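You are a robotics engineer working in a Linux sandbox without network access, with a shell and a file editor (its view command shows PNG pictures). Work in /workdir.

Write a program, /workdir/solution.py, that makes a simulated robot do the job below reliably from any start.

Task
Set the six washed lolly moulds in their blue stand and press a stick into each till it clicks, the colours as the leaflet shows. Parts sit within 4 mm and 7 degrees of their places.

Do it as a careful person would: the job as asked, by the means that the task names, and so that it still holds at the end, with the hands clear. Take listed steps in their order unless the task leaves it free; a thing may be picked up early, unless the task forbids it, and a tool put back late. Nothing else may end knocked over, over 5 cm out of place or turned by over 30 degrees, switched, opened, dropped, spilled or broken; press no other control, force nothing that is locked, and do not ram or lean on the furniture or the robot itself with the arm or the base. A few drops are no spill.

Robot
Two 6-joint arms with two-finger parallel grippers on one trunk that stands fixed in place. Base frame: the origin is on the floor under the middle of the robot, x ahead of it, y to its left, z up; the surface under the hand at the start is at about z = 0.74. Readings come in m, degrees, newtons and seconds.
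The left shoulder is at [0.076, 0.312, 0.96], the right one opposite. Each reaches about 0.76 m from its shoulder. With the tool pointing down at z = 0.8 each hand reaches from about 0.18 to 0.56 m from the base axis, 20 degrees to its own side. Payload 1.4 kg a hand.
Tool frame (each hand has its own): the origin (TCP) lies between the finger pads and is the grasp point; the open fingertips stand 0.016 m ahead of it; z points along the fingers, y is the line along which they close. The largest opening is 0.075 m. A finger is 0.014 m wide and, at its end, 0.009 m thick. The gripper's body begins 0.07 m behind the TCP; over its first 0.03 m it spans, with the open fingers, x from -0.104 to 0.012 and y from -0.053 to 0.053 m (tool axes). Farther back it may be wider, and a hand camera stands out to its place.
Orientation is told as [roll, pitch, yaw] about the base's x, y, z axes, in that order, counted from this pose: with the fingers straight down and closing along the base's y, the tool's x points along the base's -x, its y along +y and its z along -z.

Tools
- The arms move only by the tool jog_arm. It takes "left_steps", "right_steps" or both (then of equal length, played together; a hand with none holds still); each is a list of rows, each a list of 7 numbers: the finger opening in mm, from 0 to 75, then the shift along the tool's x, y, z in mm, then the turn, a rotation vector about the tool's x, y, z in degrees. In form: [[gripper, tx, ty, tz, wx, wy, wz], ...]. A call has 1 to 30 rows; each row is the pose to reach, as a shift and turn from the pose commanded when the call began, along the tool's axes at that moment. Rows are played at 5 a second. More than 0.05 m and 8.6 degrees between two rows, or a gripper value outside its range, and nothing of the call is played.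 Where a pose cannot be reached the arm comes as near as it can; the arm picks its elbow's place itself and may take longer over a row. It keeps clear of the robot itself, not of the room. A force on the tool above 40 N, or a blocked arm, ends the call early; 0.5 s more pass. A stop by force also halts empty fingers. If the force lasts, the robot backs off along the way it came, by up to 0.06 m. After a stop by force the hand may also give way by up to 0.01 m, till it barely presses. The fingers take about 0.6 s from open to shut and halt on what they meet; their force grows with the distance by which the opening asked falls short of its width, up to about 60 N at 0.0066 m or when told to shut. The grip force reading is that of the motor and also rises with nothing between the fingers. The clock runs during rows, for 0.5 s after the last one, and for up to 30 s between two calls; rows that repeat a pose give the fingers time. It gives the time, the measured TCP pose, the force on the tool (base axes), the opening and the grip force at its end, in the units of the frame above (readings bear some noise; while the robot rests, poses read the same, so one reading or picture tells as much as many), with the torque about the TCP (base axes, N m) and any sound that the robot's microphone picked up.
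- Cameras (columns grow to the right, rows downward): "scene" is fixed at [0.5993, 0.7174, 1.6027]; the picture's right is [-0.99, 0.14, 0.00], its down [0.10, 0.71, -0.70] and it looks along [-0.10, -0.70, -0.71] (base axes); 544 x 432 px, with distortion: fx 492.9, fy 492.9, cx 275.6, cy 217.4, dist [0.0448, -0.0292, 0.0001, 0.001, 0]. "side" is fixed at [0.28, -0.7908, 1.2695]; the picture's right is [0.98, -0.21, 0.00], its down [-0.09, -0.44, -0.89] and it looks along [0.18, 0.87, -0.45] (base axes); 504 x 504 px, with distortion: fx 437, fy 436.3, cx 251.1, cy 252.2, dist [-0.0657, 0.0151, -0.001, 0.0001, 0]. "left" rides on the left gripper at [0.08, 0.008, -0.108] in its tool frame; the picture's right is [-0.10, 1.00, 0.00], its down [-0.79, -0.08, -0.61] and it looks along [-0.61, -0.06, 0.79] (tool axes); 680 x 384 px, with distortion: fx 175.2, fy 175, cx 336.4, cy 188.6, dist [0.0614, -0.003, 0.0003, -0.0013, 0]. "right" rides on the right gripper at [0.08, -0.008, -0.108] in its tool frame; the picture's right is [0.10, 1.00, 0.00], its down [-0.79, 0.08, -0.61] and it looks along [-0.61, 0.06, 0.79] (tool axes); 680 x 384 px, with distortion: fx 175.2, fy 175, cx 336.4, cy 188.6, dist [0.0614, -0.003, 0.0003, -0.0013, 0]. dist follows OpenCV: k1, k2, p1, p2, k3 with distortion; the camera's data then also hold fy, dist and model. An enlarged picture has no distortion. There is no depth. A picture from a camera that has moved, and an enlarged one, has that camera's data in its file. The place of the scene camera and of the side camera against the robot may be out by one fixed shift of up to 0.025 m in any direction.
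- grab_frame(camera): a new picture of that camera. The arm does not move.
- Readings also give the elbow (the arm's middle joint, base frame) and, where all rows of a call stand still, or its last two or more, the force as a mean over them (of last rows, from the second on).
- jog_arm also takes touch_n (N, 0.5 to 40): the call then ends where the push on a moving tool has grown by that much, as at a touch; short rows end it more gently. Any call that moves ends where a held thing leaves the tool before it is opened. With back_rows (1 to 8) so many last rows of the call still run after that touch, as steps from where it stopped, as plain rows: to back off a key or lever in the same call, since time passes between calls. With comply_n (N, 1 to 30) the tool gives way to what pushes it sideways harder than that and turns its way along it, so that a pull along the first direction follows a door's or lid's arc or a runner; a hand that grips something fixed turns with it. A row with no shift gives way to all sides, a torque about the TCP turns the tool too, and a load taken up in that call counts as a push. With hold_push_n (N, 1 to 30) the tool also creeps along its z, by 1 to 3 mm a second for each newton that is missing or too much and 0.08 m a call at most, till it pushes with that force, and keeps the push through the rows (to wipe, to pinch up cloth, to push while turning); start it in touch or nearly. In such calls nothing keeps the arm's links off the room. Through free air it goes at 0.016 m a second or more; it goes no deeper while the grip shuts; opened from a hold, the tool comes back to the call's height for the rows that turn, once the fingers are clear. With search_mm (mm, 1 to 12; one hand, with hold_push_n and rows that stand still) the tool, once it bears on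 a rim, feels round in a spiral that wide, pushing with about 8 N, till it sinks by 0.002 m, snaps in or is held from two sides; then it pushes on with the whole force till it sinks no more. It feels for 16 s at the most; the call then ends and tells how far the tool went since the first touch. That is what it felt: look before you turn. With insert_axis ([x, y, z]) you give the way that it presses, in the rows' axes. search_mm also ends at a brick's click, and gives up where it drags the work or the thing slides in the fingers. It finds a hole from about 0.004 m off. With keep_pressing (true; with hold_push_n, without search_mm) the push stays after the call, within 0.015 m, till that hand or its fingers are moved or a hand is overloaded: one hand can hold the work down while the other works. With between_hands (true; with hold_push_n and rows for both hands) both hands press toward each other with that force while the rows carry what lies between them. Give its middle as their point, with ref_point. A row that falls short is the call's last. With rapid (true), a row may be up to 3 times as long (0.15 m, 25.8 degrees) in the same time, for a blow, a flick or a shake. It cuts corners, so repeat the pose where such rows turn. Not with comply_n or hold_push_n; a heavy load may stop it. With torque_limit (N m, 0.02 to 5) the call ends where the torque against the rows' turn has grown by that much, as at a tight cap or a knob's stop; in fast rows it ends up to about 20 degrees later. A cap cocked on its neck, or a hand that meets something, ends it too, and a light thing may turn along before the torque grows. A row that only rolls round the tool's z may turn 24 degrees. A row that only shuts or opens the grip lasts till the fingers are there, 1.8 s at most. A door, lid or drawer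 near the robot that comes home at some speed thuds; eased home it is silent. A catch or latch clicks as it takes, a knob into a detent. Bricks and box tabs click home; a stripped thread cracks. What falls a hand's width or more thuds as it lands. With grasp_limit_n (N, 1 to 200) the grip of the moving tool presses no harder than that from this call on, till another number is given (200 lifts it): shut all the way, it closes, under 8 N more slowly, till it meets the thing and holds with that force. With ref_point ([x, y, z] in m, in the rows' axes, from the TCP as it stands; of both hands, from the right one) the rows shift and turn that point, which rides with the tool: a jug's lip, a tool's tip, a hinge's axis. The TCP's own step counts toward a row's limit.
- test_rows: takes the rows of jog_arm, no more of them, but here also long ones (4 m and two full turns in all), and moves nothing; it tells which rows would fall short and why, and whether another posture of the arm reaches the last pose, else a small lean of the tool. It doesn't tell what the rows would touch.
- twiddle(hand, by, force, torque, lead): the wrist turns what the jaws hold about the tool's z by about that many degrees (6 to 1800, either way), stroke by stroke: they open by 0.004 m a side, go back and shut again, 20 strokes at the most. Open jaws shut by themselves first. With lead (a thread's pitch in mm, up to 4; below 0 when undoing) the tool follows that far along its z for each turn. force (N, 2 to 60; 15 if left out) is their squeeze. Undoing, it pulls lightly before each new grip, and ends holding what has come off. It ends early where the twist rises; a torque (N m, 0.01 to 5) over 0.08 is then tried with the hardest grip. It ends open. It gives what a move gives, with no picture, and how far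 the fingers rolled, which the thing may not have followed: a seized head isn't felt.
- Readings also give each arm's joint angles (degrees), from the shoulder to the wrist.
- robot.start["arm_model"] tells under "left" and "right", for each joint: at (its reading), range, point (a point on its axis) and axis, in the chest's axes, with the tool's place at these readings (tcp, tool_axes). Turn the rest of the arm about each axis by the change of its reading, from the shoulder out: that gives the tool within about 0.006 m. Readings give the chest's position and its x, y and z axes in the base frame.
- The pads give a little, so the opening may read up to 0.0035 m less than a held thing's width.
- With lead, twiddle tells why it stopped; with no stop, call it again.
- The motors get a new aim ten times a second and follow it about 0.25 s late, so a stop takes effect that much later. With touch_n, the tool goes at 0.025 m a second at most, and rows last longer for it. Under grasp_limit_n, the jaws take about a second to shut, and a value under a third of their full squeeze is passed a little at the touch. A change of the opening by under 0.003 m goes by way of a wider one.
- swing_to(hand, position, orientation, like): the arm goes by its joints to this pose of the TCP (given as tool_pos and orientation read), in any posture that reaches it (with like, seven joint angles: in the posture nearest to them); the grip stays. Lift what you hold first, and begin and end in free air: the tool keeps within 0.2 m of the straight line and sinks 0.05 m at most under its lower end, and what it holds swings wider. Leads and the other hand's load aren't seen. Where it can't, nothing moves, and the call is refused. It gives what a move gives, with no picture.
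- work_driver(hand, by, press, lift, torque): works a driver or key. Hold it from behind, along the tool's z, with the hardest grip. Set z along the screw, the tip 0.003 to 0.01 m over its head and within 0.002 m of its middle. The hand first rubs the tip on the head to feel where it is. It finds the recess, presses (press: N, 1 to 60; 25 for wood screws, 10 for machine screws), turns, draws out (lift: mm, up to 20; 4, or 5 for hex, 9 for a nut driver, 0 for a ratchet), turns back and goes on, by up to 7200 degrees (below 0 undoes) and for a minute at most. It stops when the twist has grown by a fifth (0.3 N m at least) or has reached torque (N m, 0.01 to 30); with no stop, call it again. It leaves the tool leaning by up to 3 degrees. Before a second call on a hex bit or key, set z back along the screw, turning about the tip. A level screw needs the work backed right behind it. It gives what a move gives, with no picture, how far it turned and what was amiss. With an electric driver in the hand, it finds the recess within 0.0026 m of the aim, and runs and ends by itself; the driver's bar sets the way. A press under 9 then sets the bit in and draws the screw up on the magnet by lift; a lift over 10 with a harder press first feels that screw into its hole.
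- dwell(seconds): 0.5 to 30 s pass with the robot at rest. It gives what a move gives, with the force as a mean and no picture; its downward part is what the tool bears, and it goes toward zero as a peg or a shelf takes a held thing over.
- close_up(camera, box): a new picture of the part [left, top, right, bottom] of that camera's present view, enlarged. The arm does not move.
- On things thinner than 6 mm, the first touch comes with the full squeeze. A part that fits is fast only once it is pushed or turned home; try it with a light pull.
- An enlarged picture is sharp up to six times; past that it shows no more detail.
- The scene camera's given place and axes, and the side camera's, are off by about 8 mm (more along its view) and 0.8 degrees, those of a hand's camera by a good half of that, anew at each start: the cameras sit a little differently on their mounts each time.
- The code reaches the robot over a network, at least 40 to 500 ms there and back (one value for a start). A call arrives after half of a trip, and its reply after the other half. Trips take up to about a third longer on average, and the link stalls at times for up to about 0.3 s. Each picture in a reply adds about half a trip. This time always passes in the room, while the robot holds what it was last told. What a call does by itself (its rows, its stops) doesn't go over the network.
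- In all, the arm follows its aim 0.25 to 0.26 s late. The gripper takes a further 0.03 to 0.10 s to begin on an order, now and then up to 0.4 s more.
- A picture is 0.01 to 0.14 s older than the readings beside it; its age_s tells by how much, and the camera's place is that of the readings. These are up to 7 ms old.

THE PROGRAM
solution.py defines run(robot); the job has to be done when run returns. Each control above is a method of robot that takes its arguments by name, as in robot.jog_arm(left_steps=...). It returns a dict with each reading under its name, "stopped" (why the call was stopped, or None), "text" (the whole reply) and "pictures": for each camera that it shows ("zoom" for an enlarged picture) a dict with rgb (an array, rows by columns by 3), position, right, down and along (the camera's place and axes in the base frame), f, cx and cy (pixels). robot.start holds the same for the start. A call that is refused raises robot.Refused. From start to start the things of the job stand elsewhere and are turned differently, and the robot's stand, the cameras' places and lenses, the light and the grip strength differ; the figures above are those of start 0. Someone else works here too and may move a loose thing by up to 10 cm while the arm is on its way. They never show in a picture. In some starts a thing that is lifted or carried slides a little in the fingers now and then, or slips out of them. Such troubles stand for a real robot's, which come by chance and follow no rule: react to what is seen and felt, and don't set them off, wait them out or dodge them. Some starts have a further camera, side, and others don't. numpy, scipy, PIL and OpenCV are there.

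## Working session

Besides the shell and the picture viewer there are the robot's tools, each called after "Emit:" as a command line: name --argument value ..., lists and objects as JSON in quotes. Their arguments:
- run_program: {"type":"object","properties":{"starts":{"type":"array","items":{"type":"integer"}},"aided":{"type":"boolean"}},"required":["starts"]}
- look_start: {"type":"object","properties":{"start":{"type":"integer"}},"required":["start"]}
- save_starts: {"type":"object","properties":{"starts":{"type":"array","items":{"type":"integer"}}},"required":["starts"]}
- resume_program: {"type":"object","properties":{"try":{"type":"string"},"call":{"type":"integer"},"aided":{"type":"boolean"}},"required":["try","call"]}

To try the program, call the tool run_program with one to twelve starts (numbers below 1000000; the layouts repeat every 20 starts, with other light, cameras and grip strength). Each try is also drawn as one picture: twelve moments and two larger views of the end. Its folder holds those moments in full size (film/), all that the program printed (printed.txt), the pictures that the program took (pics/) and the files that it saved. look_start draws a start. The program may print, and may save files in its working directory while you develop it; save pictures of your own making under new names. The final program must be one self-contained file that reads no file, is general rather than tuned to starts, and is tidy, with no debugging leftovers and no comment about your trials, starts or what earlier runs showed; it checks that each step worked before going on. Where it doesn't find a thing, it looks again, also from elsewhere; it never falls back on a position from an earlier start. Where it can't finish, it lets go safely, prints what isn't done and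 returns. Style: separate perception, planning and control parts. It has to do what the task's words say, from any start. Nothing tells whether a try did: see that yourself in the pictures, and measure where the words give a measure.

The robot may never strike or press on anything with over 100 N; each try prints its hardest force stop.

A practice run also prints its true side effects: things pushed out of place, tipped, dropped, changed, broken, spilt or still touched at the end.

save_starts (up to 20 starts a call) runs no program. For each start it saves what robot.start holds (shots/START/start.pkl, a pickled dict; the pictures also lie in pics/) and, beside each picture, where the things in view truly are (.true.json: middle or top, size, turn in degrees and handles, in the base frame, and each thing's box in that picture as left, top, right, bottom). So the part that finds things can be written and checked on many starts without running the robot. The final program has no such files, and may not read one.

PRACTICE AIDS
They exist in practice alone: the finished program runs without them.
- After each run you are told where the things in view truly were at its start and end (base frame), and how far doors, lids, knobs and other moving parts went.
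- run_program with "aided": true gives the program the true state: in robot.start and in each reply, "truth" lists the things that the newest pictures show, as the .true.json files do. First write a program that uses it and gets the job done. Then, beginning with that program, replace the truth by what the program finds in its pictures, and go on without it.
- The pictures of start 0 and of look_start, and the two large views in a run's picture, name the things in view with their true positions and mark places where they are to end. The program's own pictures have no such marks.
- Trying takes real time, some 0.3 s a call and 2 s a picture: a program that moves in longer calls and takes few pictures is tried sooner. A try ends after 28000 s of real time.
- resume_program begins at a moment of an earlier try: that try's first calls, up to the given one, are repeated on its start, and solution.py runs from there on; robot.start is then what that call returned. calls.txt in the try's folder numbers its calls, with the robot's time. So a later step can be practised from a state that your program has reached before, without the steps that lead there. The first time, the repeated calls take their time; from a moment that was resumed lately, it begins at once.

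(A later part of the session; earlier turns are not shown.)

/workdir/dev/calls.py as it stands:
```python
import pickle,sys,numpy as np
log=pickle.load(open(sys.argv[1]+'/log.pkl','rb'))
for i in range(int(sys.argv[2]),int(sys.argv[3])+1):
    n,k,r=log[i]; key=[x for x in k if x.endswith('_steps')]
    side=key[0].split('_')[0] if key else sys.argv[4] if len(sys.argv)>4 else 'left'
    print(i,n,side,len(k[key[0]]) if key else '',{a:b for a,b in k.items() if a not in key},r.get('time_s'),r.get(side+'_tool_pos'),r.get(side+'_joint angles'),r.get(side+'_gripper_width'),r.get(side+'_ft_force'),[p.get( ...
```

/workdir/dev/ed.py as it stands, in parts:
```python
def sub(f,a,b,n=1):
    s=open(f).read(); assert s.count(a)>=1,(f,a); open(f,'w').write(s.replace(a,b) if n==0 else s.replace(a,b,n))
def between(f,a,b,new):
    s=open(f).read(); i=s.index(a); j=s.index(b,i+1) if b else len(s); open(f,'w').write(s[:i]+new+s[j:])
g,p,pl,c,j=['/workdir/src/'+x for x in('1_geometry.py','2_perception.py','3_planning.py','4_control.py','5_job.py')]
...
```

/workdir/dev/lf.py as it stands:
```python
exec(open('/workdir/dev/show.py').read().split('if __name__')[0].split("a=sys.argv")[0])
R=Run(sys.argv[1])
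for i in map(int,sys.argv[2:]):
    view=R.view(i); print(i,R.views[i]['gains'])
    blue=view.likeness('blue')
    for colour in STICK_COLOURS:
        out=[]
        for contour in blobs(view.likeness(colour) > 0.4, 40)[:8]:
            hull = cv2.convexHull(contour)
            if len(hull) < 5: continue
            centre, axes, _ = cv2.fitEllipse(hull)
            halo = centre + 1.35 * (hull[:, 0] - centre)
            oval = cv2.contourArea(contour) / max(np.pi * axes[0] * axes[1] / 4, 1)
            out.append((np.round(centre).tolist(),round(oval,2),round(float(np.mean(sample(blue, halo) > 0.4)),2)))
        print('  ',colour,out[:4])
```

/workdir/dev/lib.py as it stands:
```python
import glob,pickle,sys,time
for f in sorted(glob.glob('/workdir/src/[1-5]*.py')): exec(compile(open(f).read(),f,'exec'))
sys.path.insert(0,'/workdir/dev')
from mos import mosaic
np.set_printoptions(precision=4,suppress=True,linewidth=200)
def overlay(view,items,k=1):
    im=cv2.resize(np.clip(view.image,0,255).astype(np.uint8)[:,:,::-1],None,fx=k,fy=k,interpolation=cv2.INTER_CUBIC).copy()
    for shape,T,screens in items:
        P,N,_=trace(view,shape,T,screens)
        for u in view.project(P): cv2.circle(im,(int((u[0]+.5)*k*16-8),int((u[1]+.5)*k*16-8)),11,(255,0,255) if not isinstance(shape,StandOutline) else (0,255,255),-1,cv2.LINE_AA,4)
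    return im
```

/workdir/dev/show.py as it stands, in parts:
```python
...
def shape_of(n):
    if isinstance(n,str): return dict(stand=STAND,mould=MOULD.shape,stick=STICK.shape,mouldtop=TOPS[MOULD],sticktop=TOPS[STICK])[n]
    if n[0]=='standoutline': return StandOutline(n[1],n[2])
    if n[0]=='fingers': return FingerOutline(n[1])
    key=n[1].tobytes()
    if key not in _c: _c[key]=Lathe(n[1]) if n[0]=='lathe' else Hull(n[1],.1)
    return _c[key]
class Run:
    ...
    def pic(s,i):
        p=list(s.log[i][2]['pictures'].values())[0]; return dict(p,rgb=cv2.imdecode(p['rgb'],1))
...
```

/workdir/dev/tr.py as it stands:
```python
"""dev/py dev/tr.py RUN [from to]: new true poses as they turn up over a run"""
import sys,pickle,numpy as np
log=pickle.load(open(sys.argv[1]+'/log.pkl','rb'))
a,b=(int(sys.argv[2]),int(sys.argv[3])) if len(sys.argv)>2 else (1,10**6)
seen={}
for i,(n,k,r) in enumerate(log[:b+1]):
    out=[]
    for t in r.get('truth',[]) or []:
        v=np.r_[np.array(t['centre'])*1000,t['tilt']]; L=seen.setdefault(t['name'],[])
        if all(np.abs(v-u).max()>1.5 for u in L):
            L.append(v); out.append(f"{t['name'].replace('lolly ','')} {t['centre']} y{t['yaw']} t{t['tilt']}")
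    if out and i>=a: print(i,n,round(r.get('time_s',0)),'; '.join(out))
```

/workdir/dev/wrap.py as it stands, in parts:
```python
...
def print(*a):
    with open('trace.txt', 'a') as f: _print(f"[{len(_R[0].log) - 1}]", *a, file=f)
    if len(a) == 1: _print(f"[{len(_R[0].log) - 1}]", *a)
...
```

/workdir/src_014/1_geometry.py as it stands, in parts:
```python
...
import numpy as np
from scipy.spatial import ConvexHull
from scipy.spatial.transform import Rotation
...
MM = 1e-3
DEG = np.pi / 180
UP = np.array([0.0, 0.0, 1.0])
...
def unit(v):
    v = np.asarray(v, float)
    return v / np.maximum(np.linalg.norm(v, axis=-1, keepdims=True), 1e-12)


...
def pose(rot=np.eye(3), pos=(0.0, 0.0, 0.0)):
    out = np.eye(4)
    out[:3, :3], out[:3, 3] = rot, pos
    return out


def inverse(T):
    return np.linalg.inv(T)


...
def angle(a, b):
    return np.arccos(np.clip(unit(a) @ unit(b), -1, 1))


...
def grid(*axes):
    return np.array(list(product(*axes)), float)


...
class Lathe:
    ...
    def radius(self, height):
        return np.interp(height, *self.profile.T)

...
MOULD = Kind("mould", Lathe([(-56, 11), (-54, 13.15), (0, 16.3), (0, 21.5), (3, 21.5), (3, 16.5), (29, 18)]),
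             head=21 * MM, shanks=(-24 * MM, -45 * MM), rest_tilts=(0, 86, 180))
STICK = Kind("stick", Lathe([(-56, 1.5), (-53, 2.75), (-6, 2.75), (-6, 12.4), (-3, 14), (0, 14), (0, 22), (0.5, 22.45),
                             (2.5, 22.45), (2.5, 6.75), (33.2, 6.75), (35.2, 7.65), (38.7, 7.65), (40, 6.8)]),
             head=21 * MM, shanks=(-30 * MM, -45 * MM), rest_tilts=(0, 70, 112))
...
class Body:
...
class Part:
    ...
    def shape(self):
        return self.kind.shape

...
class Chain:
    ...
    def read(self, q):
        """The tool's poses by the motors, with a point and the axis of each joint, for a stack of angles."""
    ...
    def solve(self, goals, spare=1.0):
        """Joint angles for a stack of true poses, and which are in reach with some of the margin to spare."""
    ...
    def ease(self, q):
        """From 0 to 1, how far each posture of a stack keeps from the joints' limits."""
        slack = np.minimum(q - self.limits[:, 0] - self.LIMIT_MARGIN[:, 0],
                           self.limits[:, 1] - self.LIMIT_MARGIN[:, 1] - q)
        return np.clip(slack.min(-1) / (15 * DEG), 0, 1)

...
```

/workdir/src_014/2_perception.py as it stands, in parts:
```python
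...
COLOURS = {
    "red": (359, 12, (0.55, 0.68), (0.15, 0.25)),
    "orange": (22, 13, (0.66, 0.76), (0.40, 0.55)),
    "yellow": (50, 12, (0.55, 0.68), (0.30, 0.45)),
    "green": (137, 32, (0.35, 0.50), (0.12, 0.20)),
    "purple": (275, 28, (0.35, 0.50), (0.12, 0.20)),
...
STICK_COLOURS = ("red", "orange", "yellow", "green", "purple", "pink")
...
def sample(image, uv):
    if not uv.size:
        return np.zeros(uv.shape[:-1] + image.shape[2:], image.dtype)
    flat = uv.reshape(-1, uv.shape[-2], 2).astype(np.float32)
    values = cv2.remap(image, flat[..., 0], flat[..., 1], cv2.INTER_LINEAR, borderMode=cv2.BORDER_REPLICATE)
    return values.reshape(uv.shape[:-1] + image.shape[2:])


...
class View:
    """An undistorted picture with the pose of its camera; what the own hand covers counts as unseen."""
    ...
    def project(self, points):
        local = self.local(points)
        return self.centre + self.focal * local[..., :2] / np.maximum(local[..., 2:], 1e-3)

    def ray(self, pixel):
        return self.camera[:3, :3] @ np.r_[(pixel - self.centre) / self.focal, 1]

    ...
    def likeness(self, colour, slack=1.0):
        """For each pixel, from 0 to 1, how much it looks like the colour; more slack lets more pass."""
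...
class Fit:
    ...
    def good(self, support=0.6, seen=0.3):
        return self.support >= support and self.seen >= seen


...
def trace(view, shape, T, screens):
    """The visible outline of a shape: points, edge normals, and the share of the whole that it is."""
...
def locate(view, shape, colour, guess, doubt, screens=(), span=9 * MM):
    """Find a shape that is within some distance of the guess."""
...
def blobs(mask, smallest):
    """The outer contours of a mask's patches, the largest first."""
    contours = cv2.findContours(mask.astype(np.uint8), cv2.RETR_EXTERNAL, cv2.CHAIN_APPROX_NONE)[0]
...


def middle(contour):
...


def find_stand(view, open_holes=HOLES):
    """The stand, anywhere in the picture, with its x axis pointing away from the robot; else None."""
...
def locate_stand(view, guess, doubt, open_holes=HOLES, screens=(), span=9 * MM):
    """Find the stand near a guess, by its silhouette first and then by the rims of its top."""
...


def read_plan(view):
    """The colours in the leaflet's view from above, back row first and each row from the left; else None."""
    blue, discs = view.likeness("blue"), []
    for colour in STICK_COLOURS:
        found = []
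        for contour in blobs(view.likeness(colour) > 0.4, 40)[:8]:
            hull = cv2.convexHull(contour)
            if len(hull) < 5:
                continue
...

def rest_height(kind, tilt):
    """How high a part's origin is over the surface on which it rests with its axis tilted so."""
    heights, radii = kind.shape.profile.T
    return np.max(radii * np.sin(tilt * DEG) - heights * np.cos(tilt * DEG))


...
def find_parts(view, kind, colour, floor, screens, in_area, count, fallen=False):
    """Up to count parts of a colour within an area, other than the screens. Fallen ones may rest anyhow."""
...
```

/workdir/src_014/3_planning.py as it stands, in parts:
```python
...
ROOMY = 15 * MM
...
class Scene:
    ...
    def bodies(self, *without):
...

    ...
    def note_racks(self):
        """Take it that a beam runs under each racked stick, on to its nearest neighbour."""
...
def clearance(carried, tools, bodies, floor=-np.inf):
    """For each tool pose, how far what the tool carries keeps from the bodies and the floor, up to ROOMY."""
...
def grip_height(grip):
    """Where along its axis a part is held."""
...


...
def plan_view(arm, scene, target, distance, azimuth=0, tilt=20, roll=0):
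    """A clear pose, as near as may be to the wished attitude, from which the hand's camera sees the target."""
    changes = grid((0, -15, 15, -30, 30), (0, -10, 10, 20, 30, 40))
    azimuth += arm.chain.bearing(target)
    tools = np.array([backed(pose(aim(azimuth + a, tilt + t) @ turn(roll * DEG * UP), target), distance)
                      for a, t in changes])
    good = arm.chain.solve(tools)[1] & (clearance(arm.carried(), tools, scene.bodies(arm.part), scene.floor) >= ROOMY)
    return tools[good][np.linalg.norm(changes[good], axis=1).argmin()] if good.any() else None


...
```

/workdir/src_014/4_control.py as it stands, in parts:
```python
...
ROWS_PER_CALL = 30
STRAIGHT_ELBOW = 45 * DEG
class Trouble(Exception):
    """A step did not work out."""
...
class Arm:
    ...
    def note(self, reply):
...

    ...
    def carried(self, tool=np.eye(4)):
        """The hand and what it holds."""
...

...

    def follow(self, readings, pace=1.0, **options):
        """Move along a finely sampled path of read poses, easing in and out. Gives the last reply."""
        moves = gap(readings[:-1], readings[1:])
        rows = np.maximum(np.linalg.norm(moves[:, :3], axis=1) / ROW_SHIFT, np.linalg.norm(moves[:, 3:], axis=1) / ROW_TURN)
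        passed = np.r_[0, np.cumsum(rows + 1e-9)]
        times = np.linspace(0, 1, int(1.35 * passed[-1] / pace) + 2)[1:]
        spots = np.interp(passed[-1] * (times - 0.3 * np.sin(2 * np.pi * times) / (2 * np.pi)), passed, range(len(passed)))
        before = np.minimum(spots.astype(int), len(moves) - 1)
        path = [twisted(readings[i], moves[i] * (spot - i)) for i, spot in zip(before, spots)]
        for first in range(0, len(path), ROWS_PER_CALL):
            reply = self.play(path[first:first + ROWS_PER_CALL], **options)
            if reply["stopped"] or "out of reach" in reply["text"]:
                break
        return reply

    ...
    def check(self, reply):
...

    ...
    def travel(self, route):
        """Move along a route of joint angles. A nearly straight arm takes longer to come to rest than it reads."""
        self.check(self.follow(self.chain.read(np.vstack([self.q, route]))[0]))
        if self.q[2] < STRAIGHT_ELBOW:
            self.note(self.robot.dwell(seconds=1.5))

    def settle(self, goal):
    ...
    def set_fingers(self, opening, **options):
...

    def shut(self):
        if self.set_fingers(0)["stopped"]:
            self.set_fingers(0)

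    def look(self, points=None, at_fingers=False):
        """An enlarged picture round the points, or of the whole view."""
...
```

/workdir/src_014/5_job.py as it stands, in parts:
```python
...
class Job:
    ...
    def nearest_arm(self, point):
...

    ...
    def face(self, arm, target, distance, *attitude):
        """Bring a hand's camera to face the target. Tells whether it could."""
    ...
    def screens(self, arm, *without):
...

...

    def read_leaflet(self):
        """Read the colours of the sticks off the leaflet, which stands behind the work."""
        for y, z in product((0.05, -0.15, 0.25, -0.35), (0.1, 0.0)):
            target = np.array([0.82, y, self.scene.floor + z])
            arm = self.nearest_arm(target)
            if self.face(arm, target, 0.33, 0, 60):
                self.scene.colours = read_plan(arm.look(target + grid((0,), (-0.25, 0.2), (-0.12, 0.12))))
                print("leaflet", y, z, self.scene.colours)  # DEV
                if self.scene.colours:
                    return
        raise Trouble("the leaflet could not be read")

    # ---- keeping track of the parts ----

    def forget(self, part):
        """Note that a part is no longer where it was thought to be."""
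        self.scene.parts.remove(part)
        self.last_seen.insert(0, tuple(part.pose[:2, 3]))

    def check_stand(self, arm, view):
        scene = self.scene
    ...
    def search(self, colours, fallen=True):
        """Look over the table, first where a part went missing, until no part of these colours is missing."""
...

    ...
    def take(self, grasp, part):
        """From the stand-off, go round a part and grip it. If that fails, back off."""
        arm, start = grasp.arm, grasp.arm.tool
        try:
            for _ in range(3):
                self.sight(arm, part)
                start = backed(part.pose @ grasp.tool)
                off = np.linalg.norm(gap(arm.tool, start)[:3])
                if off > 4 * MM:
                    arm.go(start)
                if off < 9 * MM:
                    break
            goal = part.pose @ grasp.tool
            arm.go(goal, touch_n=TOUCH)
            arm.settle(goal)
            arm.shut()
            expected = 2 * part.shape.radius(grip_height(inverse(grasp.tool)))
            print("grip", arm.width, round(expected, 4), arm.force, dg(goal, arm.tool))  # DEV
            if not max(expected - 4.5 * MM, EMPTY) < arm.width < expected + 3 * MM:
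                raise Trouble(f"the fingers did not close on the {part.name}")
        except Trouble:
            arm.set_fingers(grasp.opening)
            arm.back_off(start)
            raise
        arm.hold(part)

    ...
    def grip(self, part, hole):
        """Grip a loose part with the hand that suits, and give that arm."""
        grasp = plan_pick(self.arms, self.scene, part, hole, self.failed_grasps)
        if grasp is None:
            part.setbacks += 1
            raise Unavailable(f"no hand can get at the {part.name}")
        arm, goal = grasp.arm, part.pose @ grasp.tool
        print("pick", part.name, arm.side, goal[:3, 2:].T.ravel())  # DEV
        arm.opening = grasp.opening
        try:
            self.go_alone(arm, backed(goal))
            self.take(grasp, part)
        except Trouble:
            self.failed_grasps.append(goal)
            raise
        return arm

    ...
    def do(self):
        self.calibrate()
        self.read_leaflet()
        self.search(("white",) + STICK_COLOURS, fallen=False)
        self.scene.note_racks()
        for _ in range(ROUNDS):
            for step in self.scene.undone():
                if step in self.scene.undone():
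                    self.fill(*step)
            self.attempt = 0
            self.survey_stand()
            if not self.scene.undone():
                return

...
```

```bash
cd /workdir && python3 dev/calls.py runs/016_start103 226 237; awk -F'[][]' '$2>=224 && $2<=237' runs/016_start103/trace.txt | cut -c1-200; dev/py dev/tr.py runs/016_start103 226 237 | cut -c1-200; python3 dev/calls.py runs/014_start12 119 127; awk -F'[][]' '$2>=117 && $2<=127' runs/014_start12/trace.txt | cut -c1-200; dev/py dev/tr.py runs/014_start12 119 127 | cut -c1-200; grep -h "passed its limit" runs/0{08,09,10,11}_*/trace.txt | cut -c1-50,170-260
```

```text
226 jog_arm left 1 {} 416.1 [0.5595, 0.323, 0.9397] [-2.7, 51.2, 0.0, 39.4, 72.3, 90.2, 1.9] 0.0745 [2.6, -0.3, 1.1] [] 
227 close_up left  {'camera': 'left', 'box': [0, 0, 624, 352]} None None None None None [0.042] 
228 jog_arm left 4 {} 419.7 [0.5541, 0.3208, 0.8073] [-2.7, 52.2, 0.0, 68.0, 43.8, 88.0, -4.1] 0.048 [-8.3, -0.7, 0.5] [] 
229 close_up left  {'camera': 'left', 'box': [250, 113, 424, 212]} None None None None None [0.015] 
230 jog_arm left 3 {'touch_n': 20} 422.5 [0.5722, 0.3231, 0.7697] [-2.9, 60.3, 0.0, 61.4, 42.5, 87.7, -4.6] 0.048 [-7.3, -0.4, 1.2] [] 
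231 jog_arm left 1 {} 423.3 [0.5733, 0.3232, 0.7688] [-3.0, 60.7, 0.0, 60.9, 42.6, 87.4, -4.6] 0.048 [-7.7, -1.2, 1.3] [] 
232 jog_arm left 1 {} 424.5 [0.5723, 0.3229, 0.7682] [-3.0, 60.7, 0.0, 61.1, 42.6, 87.5, -4.6] 0.048 [-9.8, -1.9, 0.8] [] 
233 jog_arm left 1 {} 425.5 [0.5734, 0.3229, 0.77] [-2.9, 60.5, 0.0, 61.0, 42.5, 87.8, -4.7] 0.0283 [-8.0, -0.5, 0.9] [] stopped in row 1 (left hand): the force on the tool passed i
234 jog_arm left 1 {} 426.3 [0.5735, 0.3229, 0.7701] [-2.9, 60.5, 0.0, 61.0, 42.5, 87.8, -4.7] 0.0283 [-6.0, -0.1, 0.1] [] 
235 jog_arm left 3 {} 427.5 [0.5731, 0.3233, 0.8003] [-2.9, 58.4, 0.0, 57.9, 48.0, 87.8, -4.7] 0.0283 [0.8, -0.1, -3.1] [] 
236 jog_arm left 20 {} 435.1 [0.4246, 0.0174, 0.899] [21.1, 25.7, 0.0, 128.3, -41.8, 33.1, -16.2] 0.0278 [-1.6, 0.6, 2.2] [] 
237 jog_arm right 24 {} 440.8 [0.4145, -0.0535, 0.9826] [19.9, 22.1, 0.0, 86.8, 50.8, 37.0, -54.9] 0.0534 [-1.6, -1.0, 1.7] [] 
[227] check white mould 1.0 1.0 [ 2.  -1.7  0.3 -0.  -0.7 -0.8]
[227] pick white mould left [ 0.365 -0.013 -0.931  0.563  0.339  0.76 ]
[229] sight white mould 1.0 1.0 [-2.   0.5 -0.5  0.   0.8  0.1]
[233] reply left stopped in row 1 (left hand): the force on the tool passed its limit at 40 N (the readings are from after the stop); the commanded pose is now the measured one None 0.0283 [-8.  -0.5 
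[234] grip 0.0283 0.0298 [-6.  -0.1  0.1] [ 1.6  0.1  1.6  0.2 -0.3 -0.3]
[235] meet [ 0.167 -0.971 -0.174  0.395  0.031  0.892] [-0.07   0.817 -0.573  0.4    0.     0.931]
233 jog_arm 426 mould [0.584, 0.325, 0.772] y-92.0 t93
235 jog_arm 428 mould [0.583, 0.325, 0.801] y-92.0 t94
236 jog_arm 435 mould [0.414, 0.008, 0.921] y-156.0 t35
119 jog_arm left 5 {} 276.2 [0.3841, 0.2469, 0.8121] [9.8, 16.0, 0.0, 127.3, 16.7, 93.2, 8.3] 0.0476 [2.5, -0.6, 0.3] [] 
120 close_up left  {'camera': 'left', 'box': [246, 108, 432, 213]} None None None None None [0.044] 
121 jog_arm left 1 {} 277.9 [0.3841, 0.2482, 0.8163] [9.6, 14.8, 0.0, 127.9, 16.5, 93.4, 8.7] 0.0476 [1.5, -0.8, -0.6] [] 
122 jog_arm left 3 {'touch_n': 20} 280.5 [0.4013, 0.2487, 0.7768] [8.9, 23.9, 0.0, 126.9, 8.1, 93.2, 8.6] 0.0476 [-3.9, 0.0, 1.1] [] 
123 jog_arm left 1 {} 281.4 [0.4006, 0.2477, 0.7741] [9.0, 24.5, 0.0, 126.8, 7.9, 92.7, 8.2] 0.0476 [-1.3, 0.4, 2.6] [] 
124 jog_arm left 1 {} 282.5 [0.4018, 0.2484, 0.7757] [9.0, 24.2, 0.0, 126.8, 7.9, 92.8, 7.5] 0.0277 [-3.3, 0.3, 2.1] [] stopped in row 1 (left hand): the force on the tool passed i
125 jog_arm left 1 {} 283.4 [0.4019, 0.2484, 0.7757] [9.0, 24.2, 0.0, 126.8, 7.9, 92.8, 7.5] 0.0277 [-2.8, 0.9, 0.4] [] 
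126 jog_arm left 3 {} 284.8 [0.4015, 0.2494, 0.8091] [8.8, 18.9, 0.0, 124.5, 15.7, 92.8, 7.5] 0.0277 [2.7, -0.9, -3.1] [] 
127 jog_arm left 20 {} 291.3 [0.4123, 0.0139, 0.911] [22.0, 23.5, 0.0, 132.4, -48.8, 32.9, -14.9] 0.0277 [-2.6, 1.7, 3.2] [] 
[118] check white mould 0.98 1.0 [-0.  -2.3 -0.2 -0.  -0.3 -0.6]
[118] check white mould 0.99 1.0 [ 0.4 -2.4 -0.7 -0.  -0.6 -0.7]
[118] pick white mould left [ 0.342 -0.003 -0.94   0.399  0.249  0.769]
[120] sight white mould 1.0 1.0 [-0.2 -0.6  1.6 -0.  -0.5  0.1]
[124] reply left stopped in row 1 (left hand): the force on the tool passed its limit at 40 N (the readings are from after the stop); the commanded pose is now the measured one None 0.0277 [-3.3  0.3 
[125] grip 0.0277 0.0298 [-2.8  0.9  0.4] [ 1.6  1.   1.7  0.1 -0.2 -0.5]
[126] meet [ 0.166 -0.971 -0.174  0.413  0.015  0.903] [-0.158  0.894 -0.42   0.418 -0.016  0.94 ]
125 jog_arm 283 mould [0.415, 0.249, 0.772] y-90.0 t91
126 jog_arm 285 mould [0.414, 0.25, 0.805] y-90.0 t92
127 jog_arm 291 mould [0.416, 0.007, 0.917] y-158.0 t32
[177] reply left stopped in row 1 (left hand): thered one None 0.0281 [0.9 0.8 2.8] [0.393 0.325 0.772] []
[282] reply right stopped in row 1 (right hand): tsured one None 0.0339 [2.  0.7 2.5] [ 0.5   -0.066  0.853] []
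[308] reply right stopped in row 3 (right hand): tsured one None 0.0714 [-7.1  2.2  7.7] [ 0.612 -0.313  0.902] []
[308] front middle stick: the right arm was stoppe; the commanded pose is now the measured one
```

```bash
cd /workdir && cat dev/ed.py && PYTHONPATH=dev python3 - <<'E'
from ed import *
sub(p,'''            halo = centre + 1.35 * (hull[:, 0] - centre)
            oval = cv2.contourArea(contour) / max(np.pi * axes[0] * axes[1] / 4, 1)
            if 0.75 < oval < 1.1 and np.mean(sample(blue, halo) > 0.4) > 0.8:
''','''            halos = centre + np.linspace(1.1, 2, 10)[:, None, None] * (hull[:, 0] - centre)
            oval = cv2.contourArea(contour) / max(np.pi * axes[0] * axes[1] / 4, 1)
            if 0.7 < oval < 1.1 and np.mean(sample(blue, halos).max(0) > 0.4) > 0.7:
''')
sub(c,'''    def follow(self, readings, pace=1.0, **options):
        """Move along a finely sampled path of read poses, easing in and out. Gives the last reply."""
''','''    def follow(self, readings, pace=1.0, rest=0, **options):
        """Move along a finely sampled path of read poses, and rest some rows at its end. Gives the last reply."""
''')
sub(c,'''        for first in range(0, len(path), ROWS_PER_CALL):''','''        path += path[-1:] * rest
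        for first in range(0, len(path), ROWS_PER_CALL):''')
sub(c,'''        """Move along a route of joint angles. A nearly straight arm takes longer to come to rest than it reads."""
        self.check(self.follow(self.chain.read(np.vstack([self.q, route]))[0]))
        if self.q[2] < STRAIGHT_ELBOW:
            self.note(self.robot.dwell(seconds=1.5))
''','''        """Move along a route of joint angles. A nearly straight arm takes longer to come to rest."""
        rest = 6 if min(self.q[2], route[-1, 2]) < STRAIGHT_ELBOW else 2
        self.check(self.follow(self.chain.read(np.vstack([self.q, route]))[0], rest=rest))
''')
sub(c,'''    def shut(self):
        if self.set_fingers(0)["stopped"]:
''','''    def shut(self, width=0.0):
        """Squeeze, after bringing the fingers gently to a thing of this width."""
        if width:
            self.set_fingers(width - 1 * MM)
        if self.set_fingers(0)["stopped"]:
''')
sub(j,'''            arm.shut()
            expected = 2 * part.shape.radius(grip_height(inverse(grasp.tool)))
''','''            expected = 2 * part.shape.radius(grip_height(inverse(grasp.tool)))
            arm.shut(expected)
''')
sub(j,'''            self.failed_grasps.append(goal)
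''','''            if self.attempt or part in self.scene.parts:
                self.failed_grasps.append(goal)
''')
sub(j,'''        self.read_leaflet()
        self.search(("white",) + STICK_COLOURS, fallen=False)
        self.scene.note_racks()
''','''        self.search(("white",) + STICK_COLOURS, fallen=False)
        self.scene.note_racks()
        self.read_leaflet()
''')
sub(pl,'''    good = arm.chain.solve(tools)[1] & (clearance(arm.carried(), tools, scene.bodies(arm.part), scene.floor) >= ROOMY)
    return tools[good][np.linalg.norm(changes[good], axis=1).argmin()] if good.any() else None
''','''    q, good = arm.chain.solve(tools)
    good &= clearance(arm.carried(), tools, scene.bodies(arm.part), scene.floor) >= ROOMY
    costs = np.linalg.norm(changes, axis=1) - 25 * arm.chain.ease(q)
    return tools[good][costs[good].argmin()] if good.any() else None
''')
E
cat > dev/rob.py <<'E'
"""perturb logged pictures and see what fails"""
exec(open('/workdir/dev/show.py').read().split('if __name__')[0])
import re
rng=np.random.default_rng(0)
def perturb(rgb,k=1):
    g=np.exp(rng.uniform(-.07,.07,3)*k); x=rgb/255.
    x=(x*g*np.exp(rng.uniform(-.25,.2)*k))**np.exp(rng.uniform(-.15,.15)*k)
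    m=x.mean(2,keepdims=True); x=m+(x-m)*np.exp(rng.uniform(-.15,.15)*k)
    x=cv2.GaussianBlur(x,(0,0),rng.uniform(.01,1.2))+rng.normal(0,rng.uniform(0,.015),x.shape)
    return (np.clip(x,0,1)*255).astype(np.uint8),g
def pview(R,i,k):
    v=R.views[i]; p=R.pic(i)
    if not k: return View(p,v['camera'],v['gains'],v['own_hand'])
    rgb,g=perturb(p['rgb'],k); gains=v['gains']/g**.7; gains=(gains/gains.mean()).astype(np.float32)
    return View(dict(p,rgb=rgb),v['camera'],gains,v['own_hand'])
def lines(run,word): return [(int(m[1]),m[2]) for l in open(run+'/trace.txt') if (m:=re.match(r'\[(\d+)\] '+word+'(.*)',l))]
if __name__=='__main__':
    want=('red','yellow','purple','green','pink','orange'); tot=[0,0,0]
    for run in sys.argv[1:]:
        try: R=Run(run)
        except Exception: continue
        out=''
        for i,_ in lines(run,'leaflet'):
            out+=' '
            for k in (0,1,1,1,1,1,1,1,1):
                r=read_plan(pview(R,i,k)); c=0 if r==want else 1 if r is None else 2; out+='.-X'[c]; tot[c]+=1
        print(run,out)
    print(tot)
E
dev/py dev/rob.py runs/01[0146]_* runs/009_*
```

```text
def sub(f,a,b,n=1):
    s=open(f).read(); assert s.count(a)>=1,(f,a); open(f,'w').write(s.replace(a,b) if n==0 else s.replace(a,b,n))
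def between(f,a,b,new):
    s=open(f).read(); i=s.index(a); j=s.index(b,i+1) if b else len(s); open(f,'w').write(s[:i]+new+s[j:])
g,p,pl,c,j=['/workdir/src/'+x for x in('1_geometry.py','2_perception.py','3_planning.py','4_control.py','5_job.py')]
w='/workdir/dev/wrap.py'
runs/010_start0  ...-..... ......-.- ......-..
runs/010_start14  .-.--.... .-...-..- ...-.-...
runs/010_start2  ......... ......... --------- --------- --------- --------- .....-...
runs/011_start1  .-.-.-..- ...---..- --------- .-.-.-...
runs/011_start19  ...-.....
runs/011_start3  --------- --------- --------- ...-.....
runs/011_start4  ......... ......--. ....-....
runs/014_start12  ......... ......... .-...-.-.
runs/014_start19  .........
runs/014_start5  ......... .-......- .....-...
runs/014_start7  ....-.... ....-.... .........
runs/016_start103  --------- --------- --------- ..--..-.-
runs/016_start105  ......... .....--.. ......... ........- --------- ......... --------- ---------
runs/016_start108  .......-. ......... .-....-..
runs/016_start110  .....-..- ......... .........
runs/009_start10 
runs/009_start11 
runs/009_start12 
runs/009_start13 
runs/009_start14 
runs/009_start15 
runs/009_start16 
runs/009_start17 
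runs/009_start18 
runs/009_start7 
runs/009_start8 
runs/009_start9 
[302, 175, 0]
```

```bash
cd /workdir && grep -H leaflet runs/010_start2/trace.txt runs/011_start3/trace.txt runs/016_start103/trace.txt | cut -c1-70; sed -i 's/halo = centre + 1.35 \* (hull\[:, 0\] - centre)/halo = centre + np.linspace(1.1,2,10)[:,None,None] * (hull[:, 0] - centre)/; s/sample(blue, halo) > 0.4/sample(blue, halo).max(0) > 0.4/' dev/lf.py; dev/py dev/lf.py runs/011_start3 37 39; dev/py dev/lf.py runs/016_start103 36 41;  dev/py dev/show.py runs/011_start3 37 42 runs/016_start103 36 41
```

```text
runs/010_start2/trace.txt:[36] leaflet 0.05 0.1 None
runs/010_start2/trace.txt:[38] leaflet 0.05 0.0 None
runs/010_start2/trace.txt:[41] leaflet -0.15 0.1 None
runs/010_start2/trace.txt:[43] leaflet -0.15 0.0 None
runs/010_start2/trace.txt:[46] leaflet 0.25 0.1 None
runs/010_start2/trace.txt:[48] leaflet 0.25 0.0 None
runs/010_start2/trace.txt:[51] leaflet -0.35 0.1 ('red', 'yellow', 'pu
runs/011_start3/trace.txt:[37] leaflet 0.05 0.1 None
runs/011_start3/trace.txt:[39] leaflet 0.05 0.0 None
runs/011_start3/trace.txt:[42] leaflet -0.15 0.1 None
runs/011_start3/trace.txt:[44] leaflet -0.15 0.0 ('red', 'yellow', 'pu
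runs/016_start103/trace.txt:[36] leaflet 0.05 0.1 None
runs/016_start103/trace.txt:[38] leaflet 0.05 0.0 None
runs/016_start103/trace.txt:[41] leaflet -0.15 0.1 None
runs/016_start103/trace.txt:[43] leaflet -0.15 0.0 ('red', 'yellow', '
37 [0.9833 0.9782 1.0408]
   red [([54.0, 184.0], 0.95, 1.0), ([172.0, 184.0], 0.52, 0.15)]
   orange [([107.0, 149.0], 0.75, 0.55), ([229.0, 106.0], 0.71, 0.0)]
   yellow [([26.0, 192.0], 0.95, 1.0), ([140.0, 183.0], 0.59, 0.25)]
   green [([25.0, 132.0], 0.95, 1.0), ([175.0, 157.0], 0.59, 0.31), ([282.0, 112.0], 0.51, 0.0)]
   purple [([110.0, 181.0], 0.52, 0.21), ([0.0, 200.0], 0.47, 1.0)]
   pink [([141.0, 155.0], 0.63, 0.76), ([257.0, 111.0], 0.59, 0.0), ([-0.0, 146.0], 0.43, 1.0)]
39 [0.9833 0.9782 1.0408]
   red [([78.0, 283.0], 0.94, 1.0), ([191.0, 291.0], 0.52, 0.11)]
   orange [([130.0, 259.0], 0.88, 0.58), ([-0.0, 257.0], 0.43, 1.0), ([247.0, 234.0], 0.65, 0.0)]
   yellow [([51.0, 288.0], 0.93, 1.0), ([160.0, 287.0], 0.58, 0.27)]
   green [([52.0, 241.0], 0.95, 1.0), ([195.0, 269.0], 0.57, 0.38), ([295.0, 241.0], 0.48, 0.0)]
   purple [([25.0, 293.0], 0.93, 1.0), ([133.0, 284.0], 0.5, 0.2)]
   pink [([23.0, 248.0], 0.94, 1.0), ([163.0, 266.0], 0.61, 0.57), ([271.0, 239.0], 0.56, 0.0)]
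36 [1.0043 0.9835 1.0126]
   red [([65.0, 189.0], 0.93, 1.0), ([177.0, 184.0], 0.85, 0.13)]
   orange [([116.0, 155.0], 0.91, 0.43), ([235.0, 114.0], 0.79, 0.0)]
   yellow [([37.0, 197.0], 0.94, 1.0), ([149.0, 187.0], 0.56, 0.17)]
   green [([36.0, 139.0], 0.95, 1.0), ([184.0, 162.0], 0.53, 0.45), ([286.0, 119.0], 0.5, 0.0)]
   purple [([10.0, 204.0], 0.92, 0.94), ([120.0, 186.0], 0.5, 0.17)]
   pink [([7.0, 150.0], 0.79, 1.0), ([150.0, 161.0], 0.62, 0.6), ([261.0, 119.0], 0.55, 0.0)]
41 [0.9565 0.9991 1.0486]
   red [([331.0, 92.0], 0.96, 1.0), ([479.0, 163.0], 0.67, 0.18), ([259.0, 258.0], 0.86, 0.0)]
   orange [([437.0, 96.0], 0.75, 0.56)]
   yellow [([272.0, 76.0], 0.97, 1.0), ([447.0, 149.0], 0.56, 0.4), ([234.0, 252.0], 0.51, 0.0)]
   green [([340.0, 9.0], 0.68, 1.0), ([500.0, 145.0], 0.54, 0.36), ([609.0, 155.0], 0.86, 0.0)]
   purple [([208.0, 59.0], 0.97, 1.0), ([414.0, 130.0], 0.54, 0.29), ([205.0, 243.0], 0.5, 0.0)]
   pink [([470.0, 124.0], 0.65, 0.62), ([276.0, -5.0], 0.34, 1.0), ([593.0, 144.0], 0.53, 0.0)]
```

View /workdir/view/a.png

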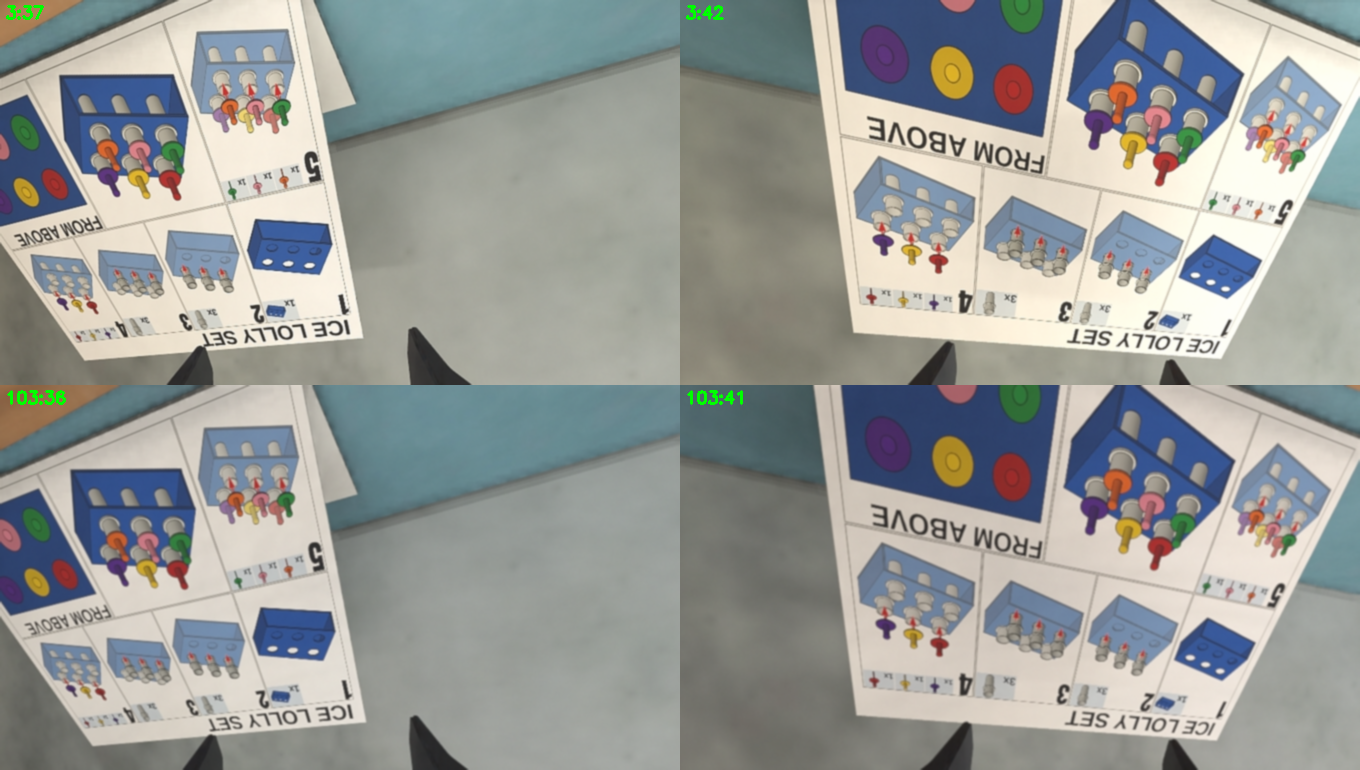

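```bash
cd /workdir && PYTHONPATH=dev python3 - <<'E'
from ed import *
between(p,'def read_plan(view):','def rest_height(','''def blue_fields(view):
    """The outlines of the largest blue patches."""
    return [cv2.convexHull(contour) for contour in blobs(view.likeness("blue") > 0.5, 200)[:6]]


def coloured_discs(view, field):
    """The middles of the discs on a blue field, in the order of STICK_COLOURS; None unless each colour has one."""
    inside = cv2.erode(cv2.fillConvexPoly(np.zeros(view.hue.shape, np.uint8), field, 1), np.ones((5, 5), np.uint8))
    discs = blobs(inside * (view.likeness("blue") < 0.5), cv2.contourArea(field) / 50)
    if len(discs) != len(STICK_COLOURS):
        return None
    centres = np.array([middle(disc) for disc in discs])
    chroma = view.saturation * np.exp(1j * DEG * view.hue)
    rings = [((centre + disc[:, 0]) / 2).round().astype(int) for centre, disc in zip(centres, discs)]
    seen = np.array([chroma[ring[:, 1], ring[:, 0]].mean() for ring in rings])
    wished = np.array([COLOURS[colour][2][1] * np.exp(1j * DEG * COLOURS[colour][0]) for colour in STICK_COLOURS])
    order = linear_sum_assignment(np.abs(wished[:, None] - seen) ** 2)[1]
    return centres[order] if np.abs(np.angle(seen[order] / wished)).max() < 35 * DEG else None


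def reading_order(view, centres):
    """The order of six points that form two rows: the upper row first, each from the left. Else None."""
    cells = grid((0, 1), (0, 1, 2))
    upward = unit(view.project(view.eye + view.ray(centres.mean(0)) + 0.01 * UP) - centres.mean(0))
    for row in map(list, combinations(range(6), 3)):
        other = [i for i in range(6) if i not in row]
        rise = centres[row].mean(0) - centres[other].mean(0)
        rightward = centres @ (-rise[1], rise[0])
        order = sorted(row, key=rightward.__getitem__) + sorted(other, key=rightward.__getitem__)
        warp = cv2.findHomography(centres[order], cells)[0] if unit(rise) @ upward > 0.3 else None
        if warp is not None and np.abs(cv2.perspectiveTransform(centres[None, order], warp)[0] - cells).max() < 0.06:
            return order
    return None


def read_plan(view):
    """The colours in the leaflet's view from above, back row first and each row from the left; else None."""
    for field in blue_fields(view):
        centres = coloured_discs(view, field)
        order = None if centres is None else reading_order(view, centres)
        if order:
            return tuple(STICK_COLOURS[i] for i in order)
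    return None


''')
sub(g,'from scipy.spatial import ConvexHull','from scipy.optimize import linear_sum_assignment\nfrom scipy.spatial import ConvexHull')
between(j,'    def read_leaflet(self):','    # ---- keeping track','''    def leaflet_views(self):
        """Pictures of what stands behind the work: wide ones, each followed by close ones of its blue patches."""
        for z, y in product((0.1, 0.03), (-0.1, 0.1, -0.3, 0.3)):
            target = np.array([0.82, y, self.scene.floor + z])
            arm = self.nearest_arm(target)
            if self.face(arm, target, 0.33, 0, 60):
                wide = arm.look(target + grid((0,), (-0.3, 0.3), (-0.22, 0.12)))
                yield wide
                for field in blue_fields(wide):
                    yield arm.look(np.array([wide.eye + 0.4 * wide.ray(pixel) for pixel in field[:, 0]]))

    def read_leaflet(self):
        for view in self.leaflet_views():
            self.scene.colours = read_plan(view)
            print("leaflet", self.scene.colours)  # DEV
            if self.scene.colours:
                return
        raise Trouble("the leaflet could not be read")

''')
E
dev/py dev/rob.py runs/01[0146]_*
```

```text
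runs/010_start0  ......... ......... .........
runs/010_start14  ......... ......... .........
runs/010_start2  ......... ......... ......... --------- --------- --------- .........
runs/011_start1  ......... .....-... ......... .........
runs/011_start19  .........
runs/011_start3  --------- ......... --------- .........
runs/011_start4  ......... ......... .........
runs/014_start12  ......... ......... .........
runs/014_start19  .........
runs/014_start5  ......... ......... .........
runs/014_start7  ......... ......... .........
runs/016_start103  --------- ......... --------- .........
runs/016_start105  ......... ......... ......... ......... ......... ......... --------- ---------
runs/016_start108  ......... ......... .........
runs/016_start110  ......... ......... .........
[395, 82, 0]
```

```bash
cd /workdir && cat > dev/rob2.py <<'E'
exec(open('/workdir/dev/rob.py').read().split("if __name__=='__main__':\n    want")[0])
from collections import defaultdict
res=defaultdict(list); bad=[]
for run in sys.argv[1:]:
    R=Run(run); words={}
    for wd in ('sight','held','mould','home','stand','calib'):
        for i,_ in lines(run,wd+' '): words.setdefault(i,[]).append(wd)
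    last={}
    for f in R.fits:
        if f['guess'] is None or f['support']<.6: continue
        n=f['shape'] if isinstance(f['shape'],str) else f['shape'][0]
        if f['i'] in words or n=='fingers': last[f['i'],n,f['colour']]=f
    for (i,n,col),f in last.items():
        if n not in('fingers',) and rng.random()<.5: continue
        for _ in range(4 if n=='fingers' else 1):
            v=pview(R,i,1)
            if n=='standoutline': r=locate_stand(v,f['guess'],f['sigma'],f['shape'][1],R.screens(f),f['k']['span'])
            else: r=locate(v,shape_of(f['shape']),f['colour'],f['guess'],f['sigma'],R.screens(f),**f['k'])
            d=np.linalg.norm(r.pose[:3,3]-f['pose'][:3,3])/MM
            res[n,col].append((f['support'],r.support,d))
            if r.support<.62 or d>3: bad.append((run,i,n,col,round(f['support'],2),round(r.support,2),round(d,1)))
for k,v in sorted(res.items()):
    v=np.array(v); print(k,len(v),'orig min %.2f'%v[:,0].min(),'pert',np.percentile(v[:,1],[0,5,50]).round(2),'d',np.percentile(v[:,2],[50,95,100]).round(1))
for b in bad: print(b)
E
time dev/py dev/rob2.py runs/010_* runs/014_start{7,12,19} runs/016_start{103,108,110}
```

```text
('fingers', 'black') 144 orig min 0.90 pert [0.74 0.95 0.98] d [0.  0.1 0.4]
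('mould', 'white') 91 orig min 0.83 pert [0.57 0.86 0.97] d [0.  0.6 2.3]
('mouldtop', 'white') 71 orig min 0.82 pert [0.82 0.83 0.92] d [0.2 1.7 3.4]
('standoutline', 'blue') 64 orig min 0.79 pert [0.74 0.75 0.86] d [0.1 0.5 0.9]
('stick', 'green') 6 orig min 0.92 pert [0.89 0.9  0.96] d [0.1 0.2 0.3]
('stick', 'orange') 4 orig min 0.90 pert [0.9  0.9  0.94] d [0.2 0.3 0.3]
('stick', 'pink') 7 orig min 0.77 pert [0.8  0.8  0.92] d [0.1 0.2 0.3]
('stick', 'purple') 3 orig min 0.94 pert [0.93 0.93 0.95] d [0.1 0.1 0.1]
('stick', 'red') 9 orig min 0.94 pert [0.95 0.95 0.97] d [0.1 0.2 0.2]
('stick', 'yellow') 10 orig min 0.89 pert [0.89 0.89 0.91] d [0.2 0.4 0.4]
('sticktop', 'green') 11 orig min 0.92 pert [0.92 0.93 0.99] d [0.1 0.2 0.2]
('sticktop', 'orange') 15 orig min 0.93 pert [0.92 0.93 0.98] d [0.1 1.  1.1]
('sticktop', 'pink') 5 orig min 0.91 pert [0.93 0.93 0.95] d [0.  0.1 0.1]
('sticktop', 'purple') 8 orig min 0.99 pert [0.98 0.98 0.99] d [0.1 0.2 0.2]
('sticktop', 'red') 13 orig min 1.00 pert [1. 1. 1.] d [0.1 0.2 0.3]
('sticktop', 'yellow') 5 orig min 0.96 pert [0.96 0.96 0.99] d [0.1 0.6 0.6]
('runs/014_start19', 181, 'mould', 'white', np.float64(0.97), np.float64(0.57), np.float64(1.3))
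('runs/016_start108', 319, 'mouldtop', 'white', np.float64(0.88), np.float64(0.92), np.float64(3.4))
real	2m3.235s
user	1m57.473s
sys	0m2.866s
```

```bash
cd /workdir && cat > dev/rob3.py <<'E'
exec(open('/workdir/dev/rob.py').read().split("if __name__=='__main__':\n    want")[0])
for run in sys.argv[1:]:
    R=Run(run); out=''
    cal=[i for i,_ in lines(run,'calib')]
    firsts=[max(v for v in R.views if v<cal[k]) for k in (0,4)]
    for i in firsts:
        f0=find_stand(pview(R,i,0)); out+=' S'
        for _ in range(2):
            f=find_stand(pview(R,i,1)); out+=' %.2f'%f.support if f and np.linalg.norm(f.pose[:3,3]-f0.pose[:3,3])<4*MM else ' FAIL'
    first_pick=lines(run,'pick')[0][0]
    for i,v in R.views.items():
        if i>=first_pick or 'find' not in v: continue
        for rep in range(2):
            view=pview(R,i,1); want=got=0; miss=[]
            for kind,colour,floor,sc in v['find']:
                ref=[f['pose'] for f in R.fits if f['i']==i and f['guess'] is None and f['colour']==colour]
                if not ref: continue
                c=np.mean([T[:3,3] for T in ref],0)
                parts=find_parts(view,dict(mould=MOULD,stick=STICK)[kind],colour,floor,[Body(shape_of(n),T) for n,T in sc],lambda p:np.linalg.norm((p-c)[:2])<.22,len(ref))
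                for T in ref:
                    want+=1; ok=any(np.linalg.norm(p.pose[:3,3]-T[:3,3])<6*MM for p in parts); got+=ok
                    if not ok: miss.append(colour)
            if want: out+=f' [{i}] {got}/{want}{miss or ""}'
    print(run,out,flush=True)
E
(dev/py dev/rob3.py runs/010_* runs/011_* > /tmp/a.txt &  dev/py dev/rob3.py runs/014_* runs/016_start{103,108,110} > /tmp/b.txt; wait); cat /tmp/a.txt /tmp/b.txt
```

```text
runs/010_start0  S 0.86 0.91 S 0.84 0.87 [45] 6/6 [45] 6/6 [48] 6/6 [48] 6/6
runs/010_start14  S 0.88 0.85 S 0.93 0.92 [44] 6/6 [44] 6/6 [47] 6/6 [47] 6/6
runs/010_start2  S 0.88 0.80 S 0.76 0.88 [54] 6/6 [54] 6/6 [57] 5/5 [57] 4/5['yellow'] [71] 1/1 [71] 1/1
runs/011_start1  S 0.86 0.86 S 0.91 0.94 [46] 6/6 [46] 6/6 [49] 3/3 [49] 3/3 [63] 3/3 [63] 3/3
runs/011_start19  S 0.96 0.92 S 0.96 0.92 [39] 2/4['white', 'white'] [39] 2/4['white', 'white'] [42] 5/5 [42] 5/5 [47] 1/1 [47] 0/1['white'] [53] 1/1 [53] 1/1 [56] 1/1 [56] 1/1
runs/011_start3  S 0.95 0.97 S 0.87 0.81 [47] 6/6 [47] 6/6 [50] 3/3 [50] 3/3 [64] 3/3 [64] 3/3
runs/011_start4  S 0.82 0.90 S 0.86 0.79 [44] 6/6 [44] 6/6 [47] 5/5 [47] 5/5 [61] 1/1 [61] 1/1
runs/014_start12  S 0.88 0.90 S 0.92 0.96 [44] 6/6 [44] 6/6 [47] 5/6['yellow'] [47] 6/6
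runs/014_start19  S 0.96 0.93 S 0.88 0.95 [39] 6/6 [39] 6/6 [42] 4/5['orange'] [42] 4/5['orange'] [57] 1/1 [57] 1/1
runs/014_start5  S 0.81 0.73 S 0.86 0.63 [44] 6/6 [44] 6/6 [47] 3/4['pink'] [47] 3/4['pink'] [51] 1/1 [51] 1/1 [63] 1/1 [63] 1/1
runs/014_start7  S 0.89 0.86 S 0.90 0.91 [44] 6/6 [44] 6/6 [47] 5/5 [47] 5/5 [61] 1/1 [61] 1/1
runs/016_start103  S 0.87 0.86 S 0.90 0.89 [46] 6/6 [46] 6/6 [49] 4/4 [49] 4/4 [64] 2/2 [64] 2/2
runs/016_start108  S 0.92 0.93 S 0.86 0.78 [44] 6/6 [44] 6/6 [47] 5/5 [47] 4/5['orange'] [62] 1/1 [62] 1/1
runs/016_start110  S 0.93 0.88 S 0.91 0.92 [45] 6/6 [45] 6/6 [48] 6/6 [48] 6/6
```

```bash
cd /workdir && grep found runs/011_start3/trace.txt | head -12 | cut -c1-120; dev/py dev/show.py runs/011_start3 50 64 runs/011_start1 49 runs/014_start5 47
```

```text
[47] found white mould [0.426 0.328 0.77 ] [ 1.    -0.02  -0.003] False
[47] found white mould [0.426 0.252 0.77 ] [ 1.    -0.024  0.002] False
[47] found white mould [0.426 0.177 0.769] [ 1.    -0.024  0.004] False
[47] found white mould [0.597 0.328 0.769] [ 1.    -0.023  0.013] False
[47] found white mould [0.597 0.252 0.769] [ 1.    -0.023  0.014] False
[47] found white mould [0.597 0.177 0.769] [ 1.    -0.025  0.01 ] False
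[50] found green stick [ 0.568 -0.211  0.804] [-0.003  0.002  1.   ] True
[50] found purple stick [ 0.485 -0.313  0.809] [0.    0.002 1.   ] True
[50] found pink stick [ 0.567 -0.313  0.807] [0.001 0.008 1.   ] True
[64] found red stick [ 0.407 -0.312  0.807] [ 0.004 -0.001  1.   ] True
[64] found orange stick [ 0.488 -0.211  0.806] [-0.002 -0.003  1.   ] True
[64] found yellow stick [ 0.406 -0.211  0.809] [-0.001  0.004  1.   ] True
```

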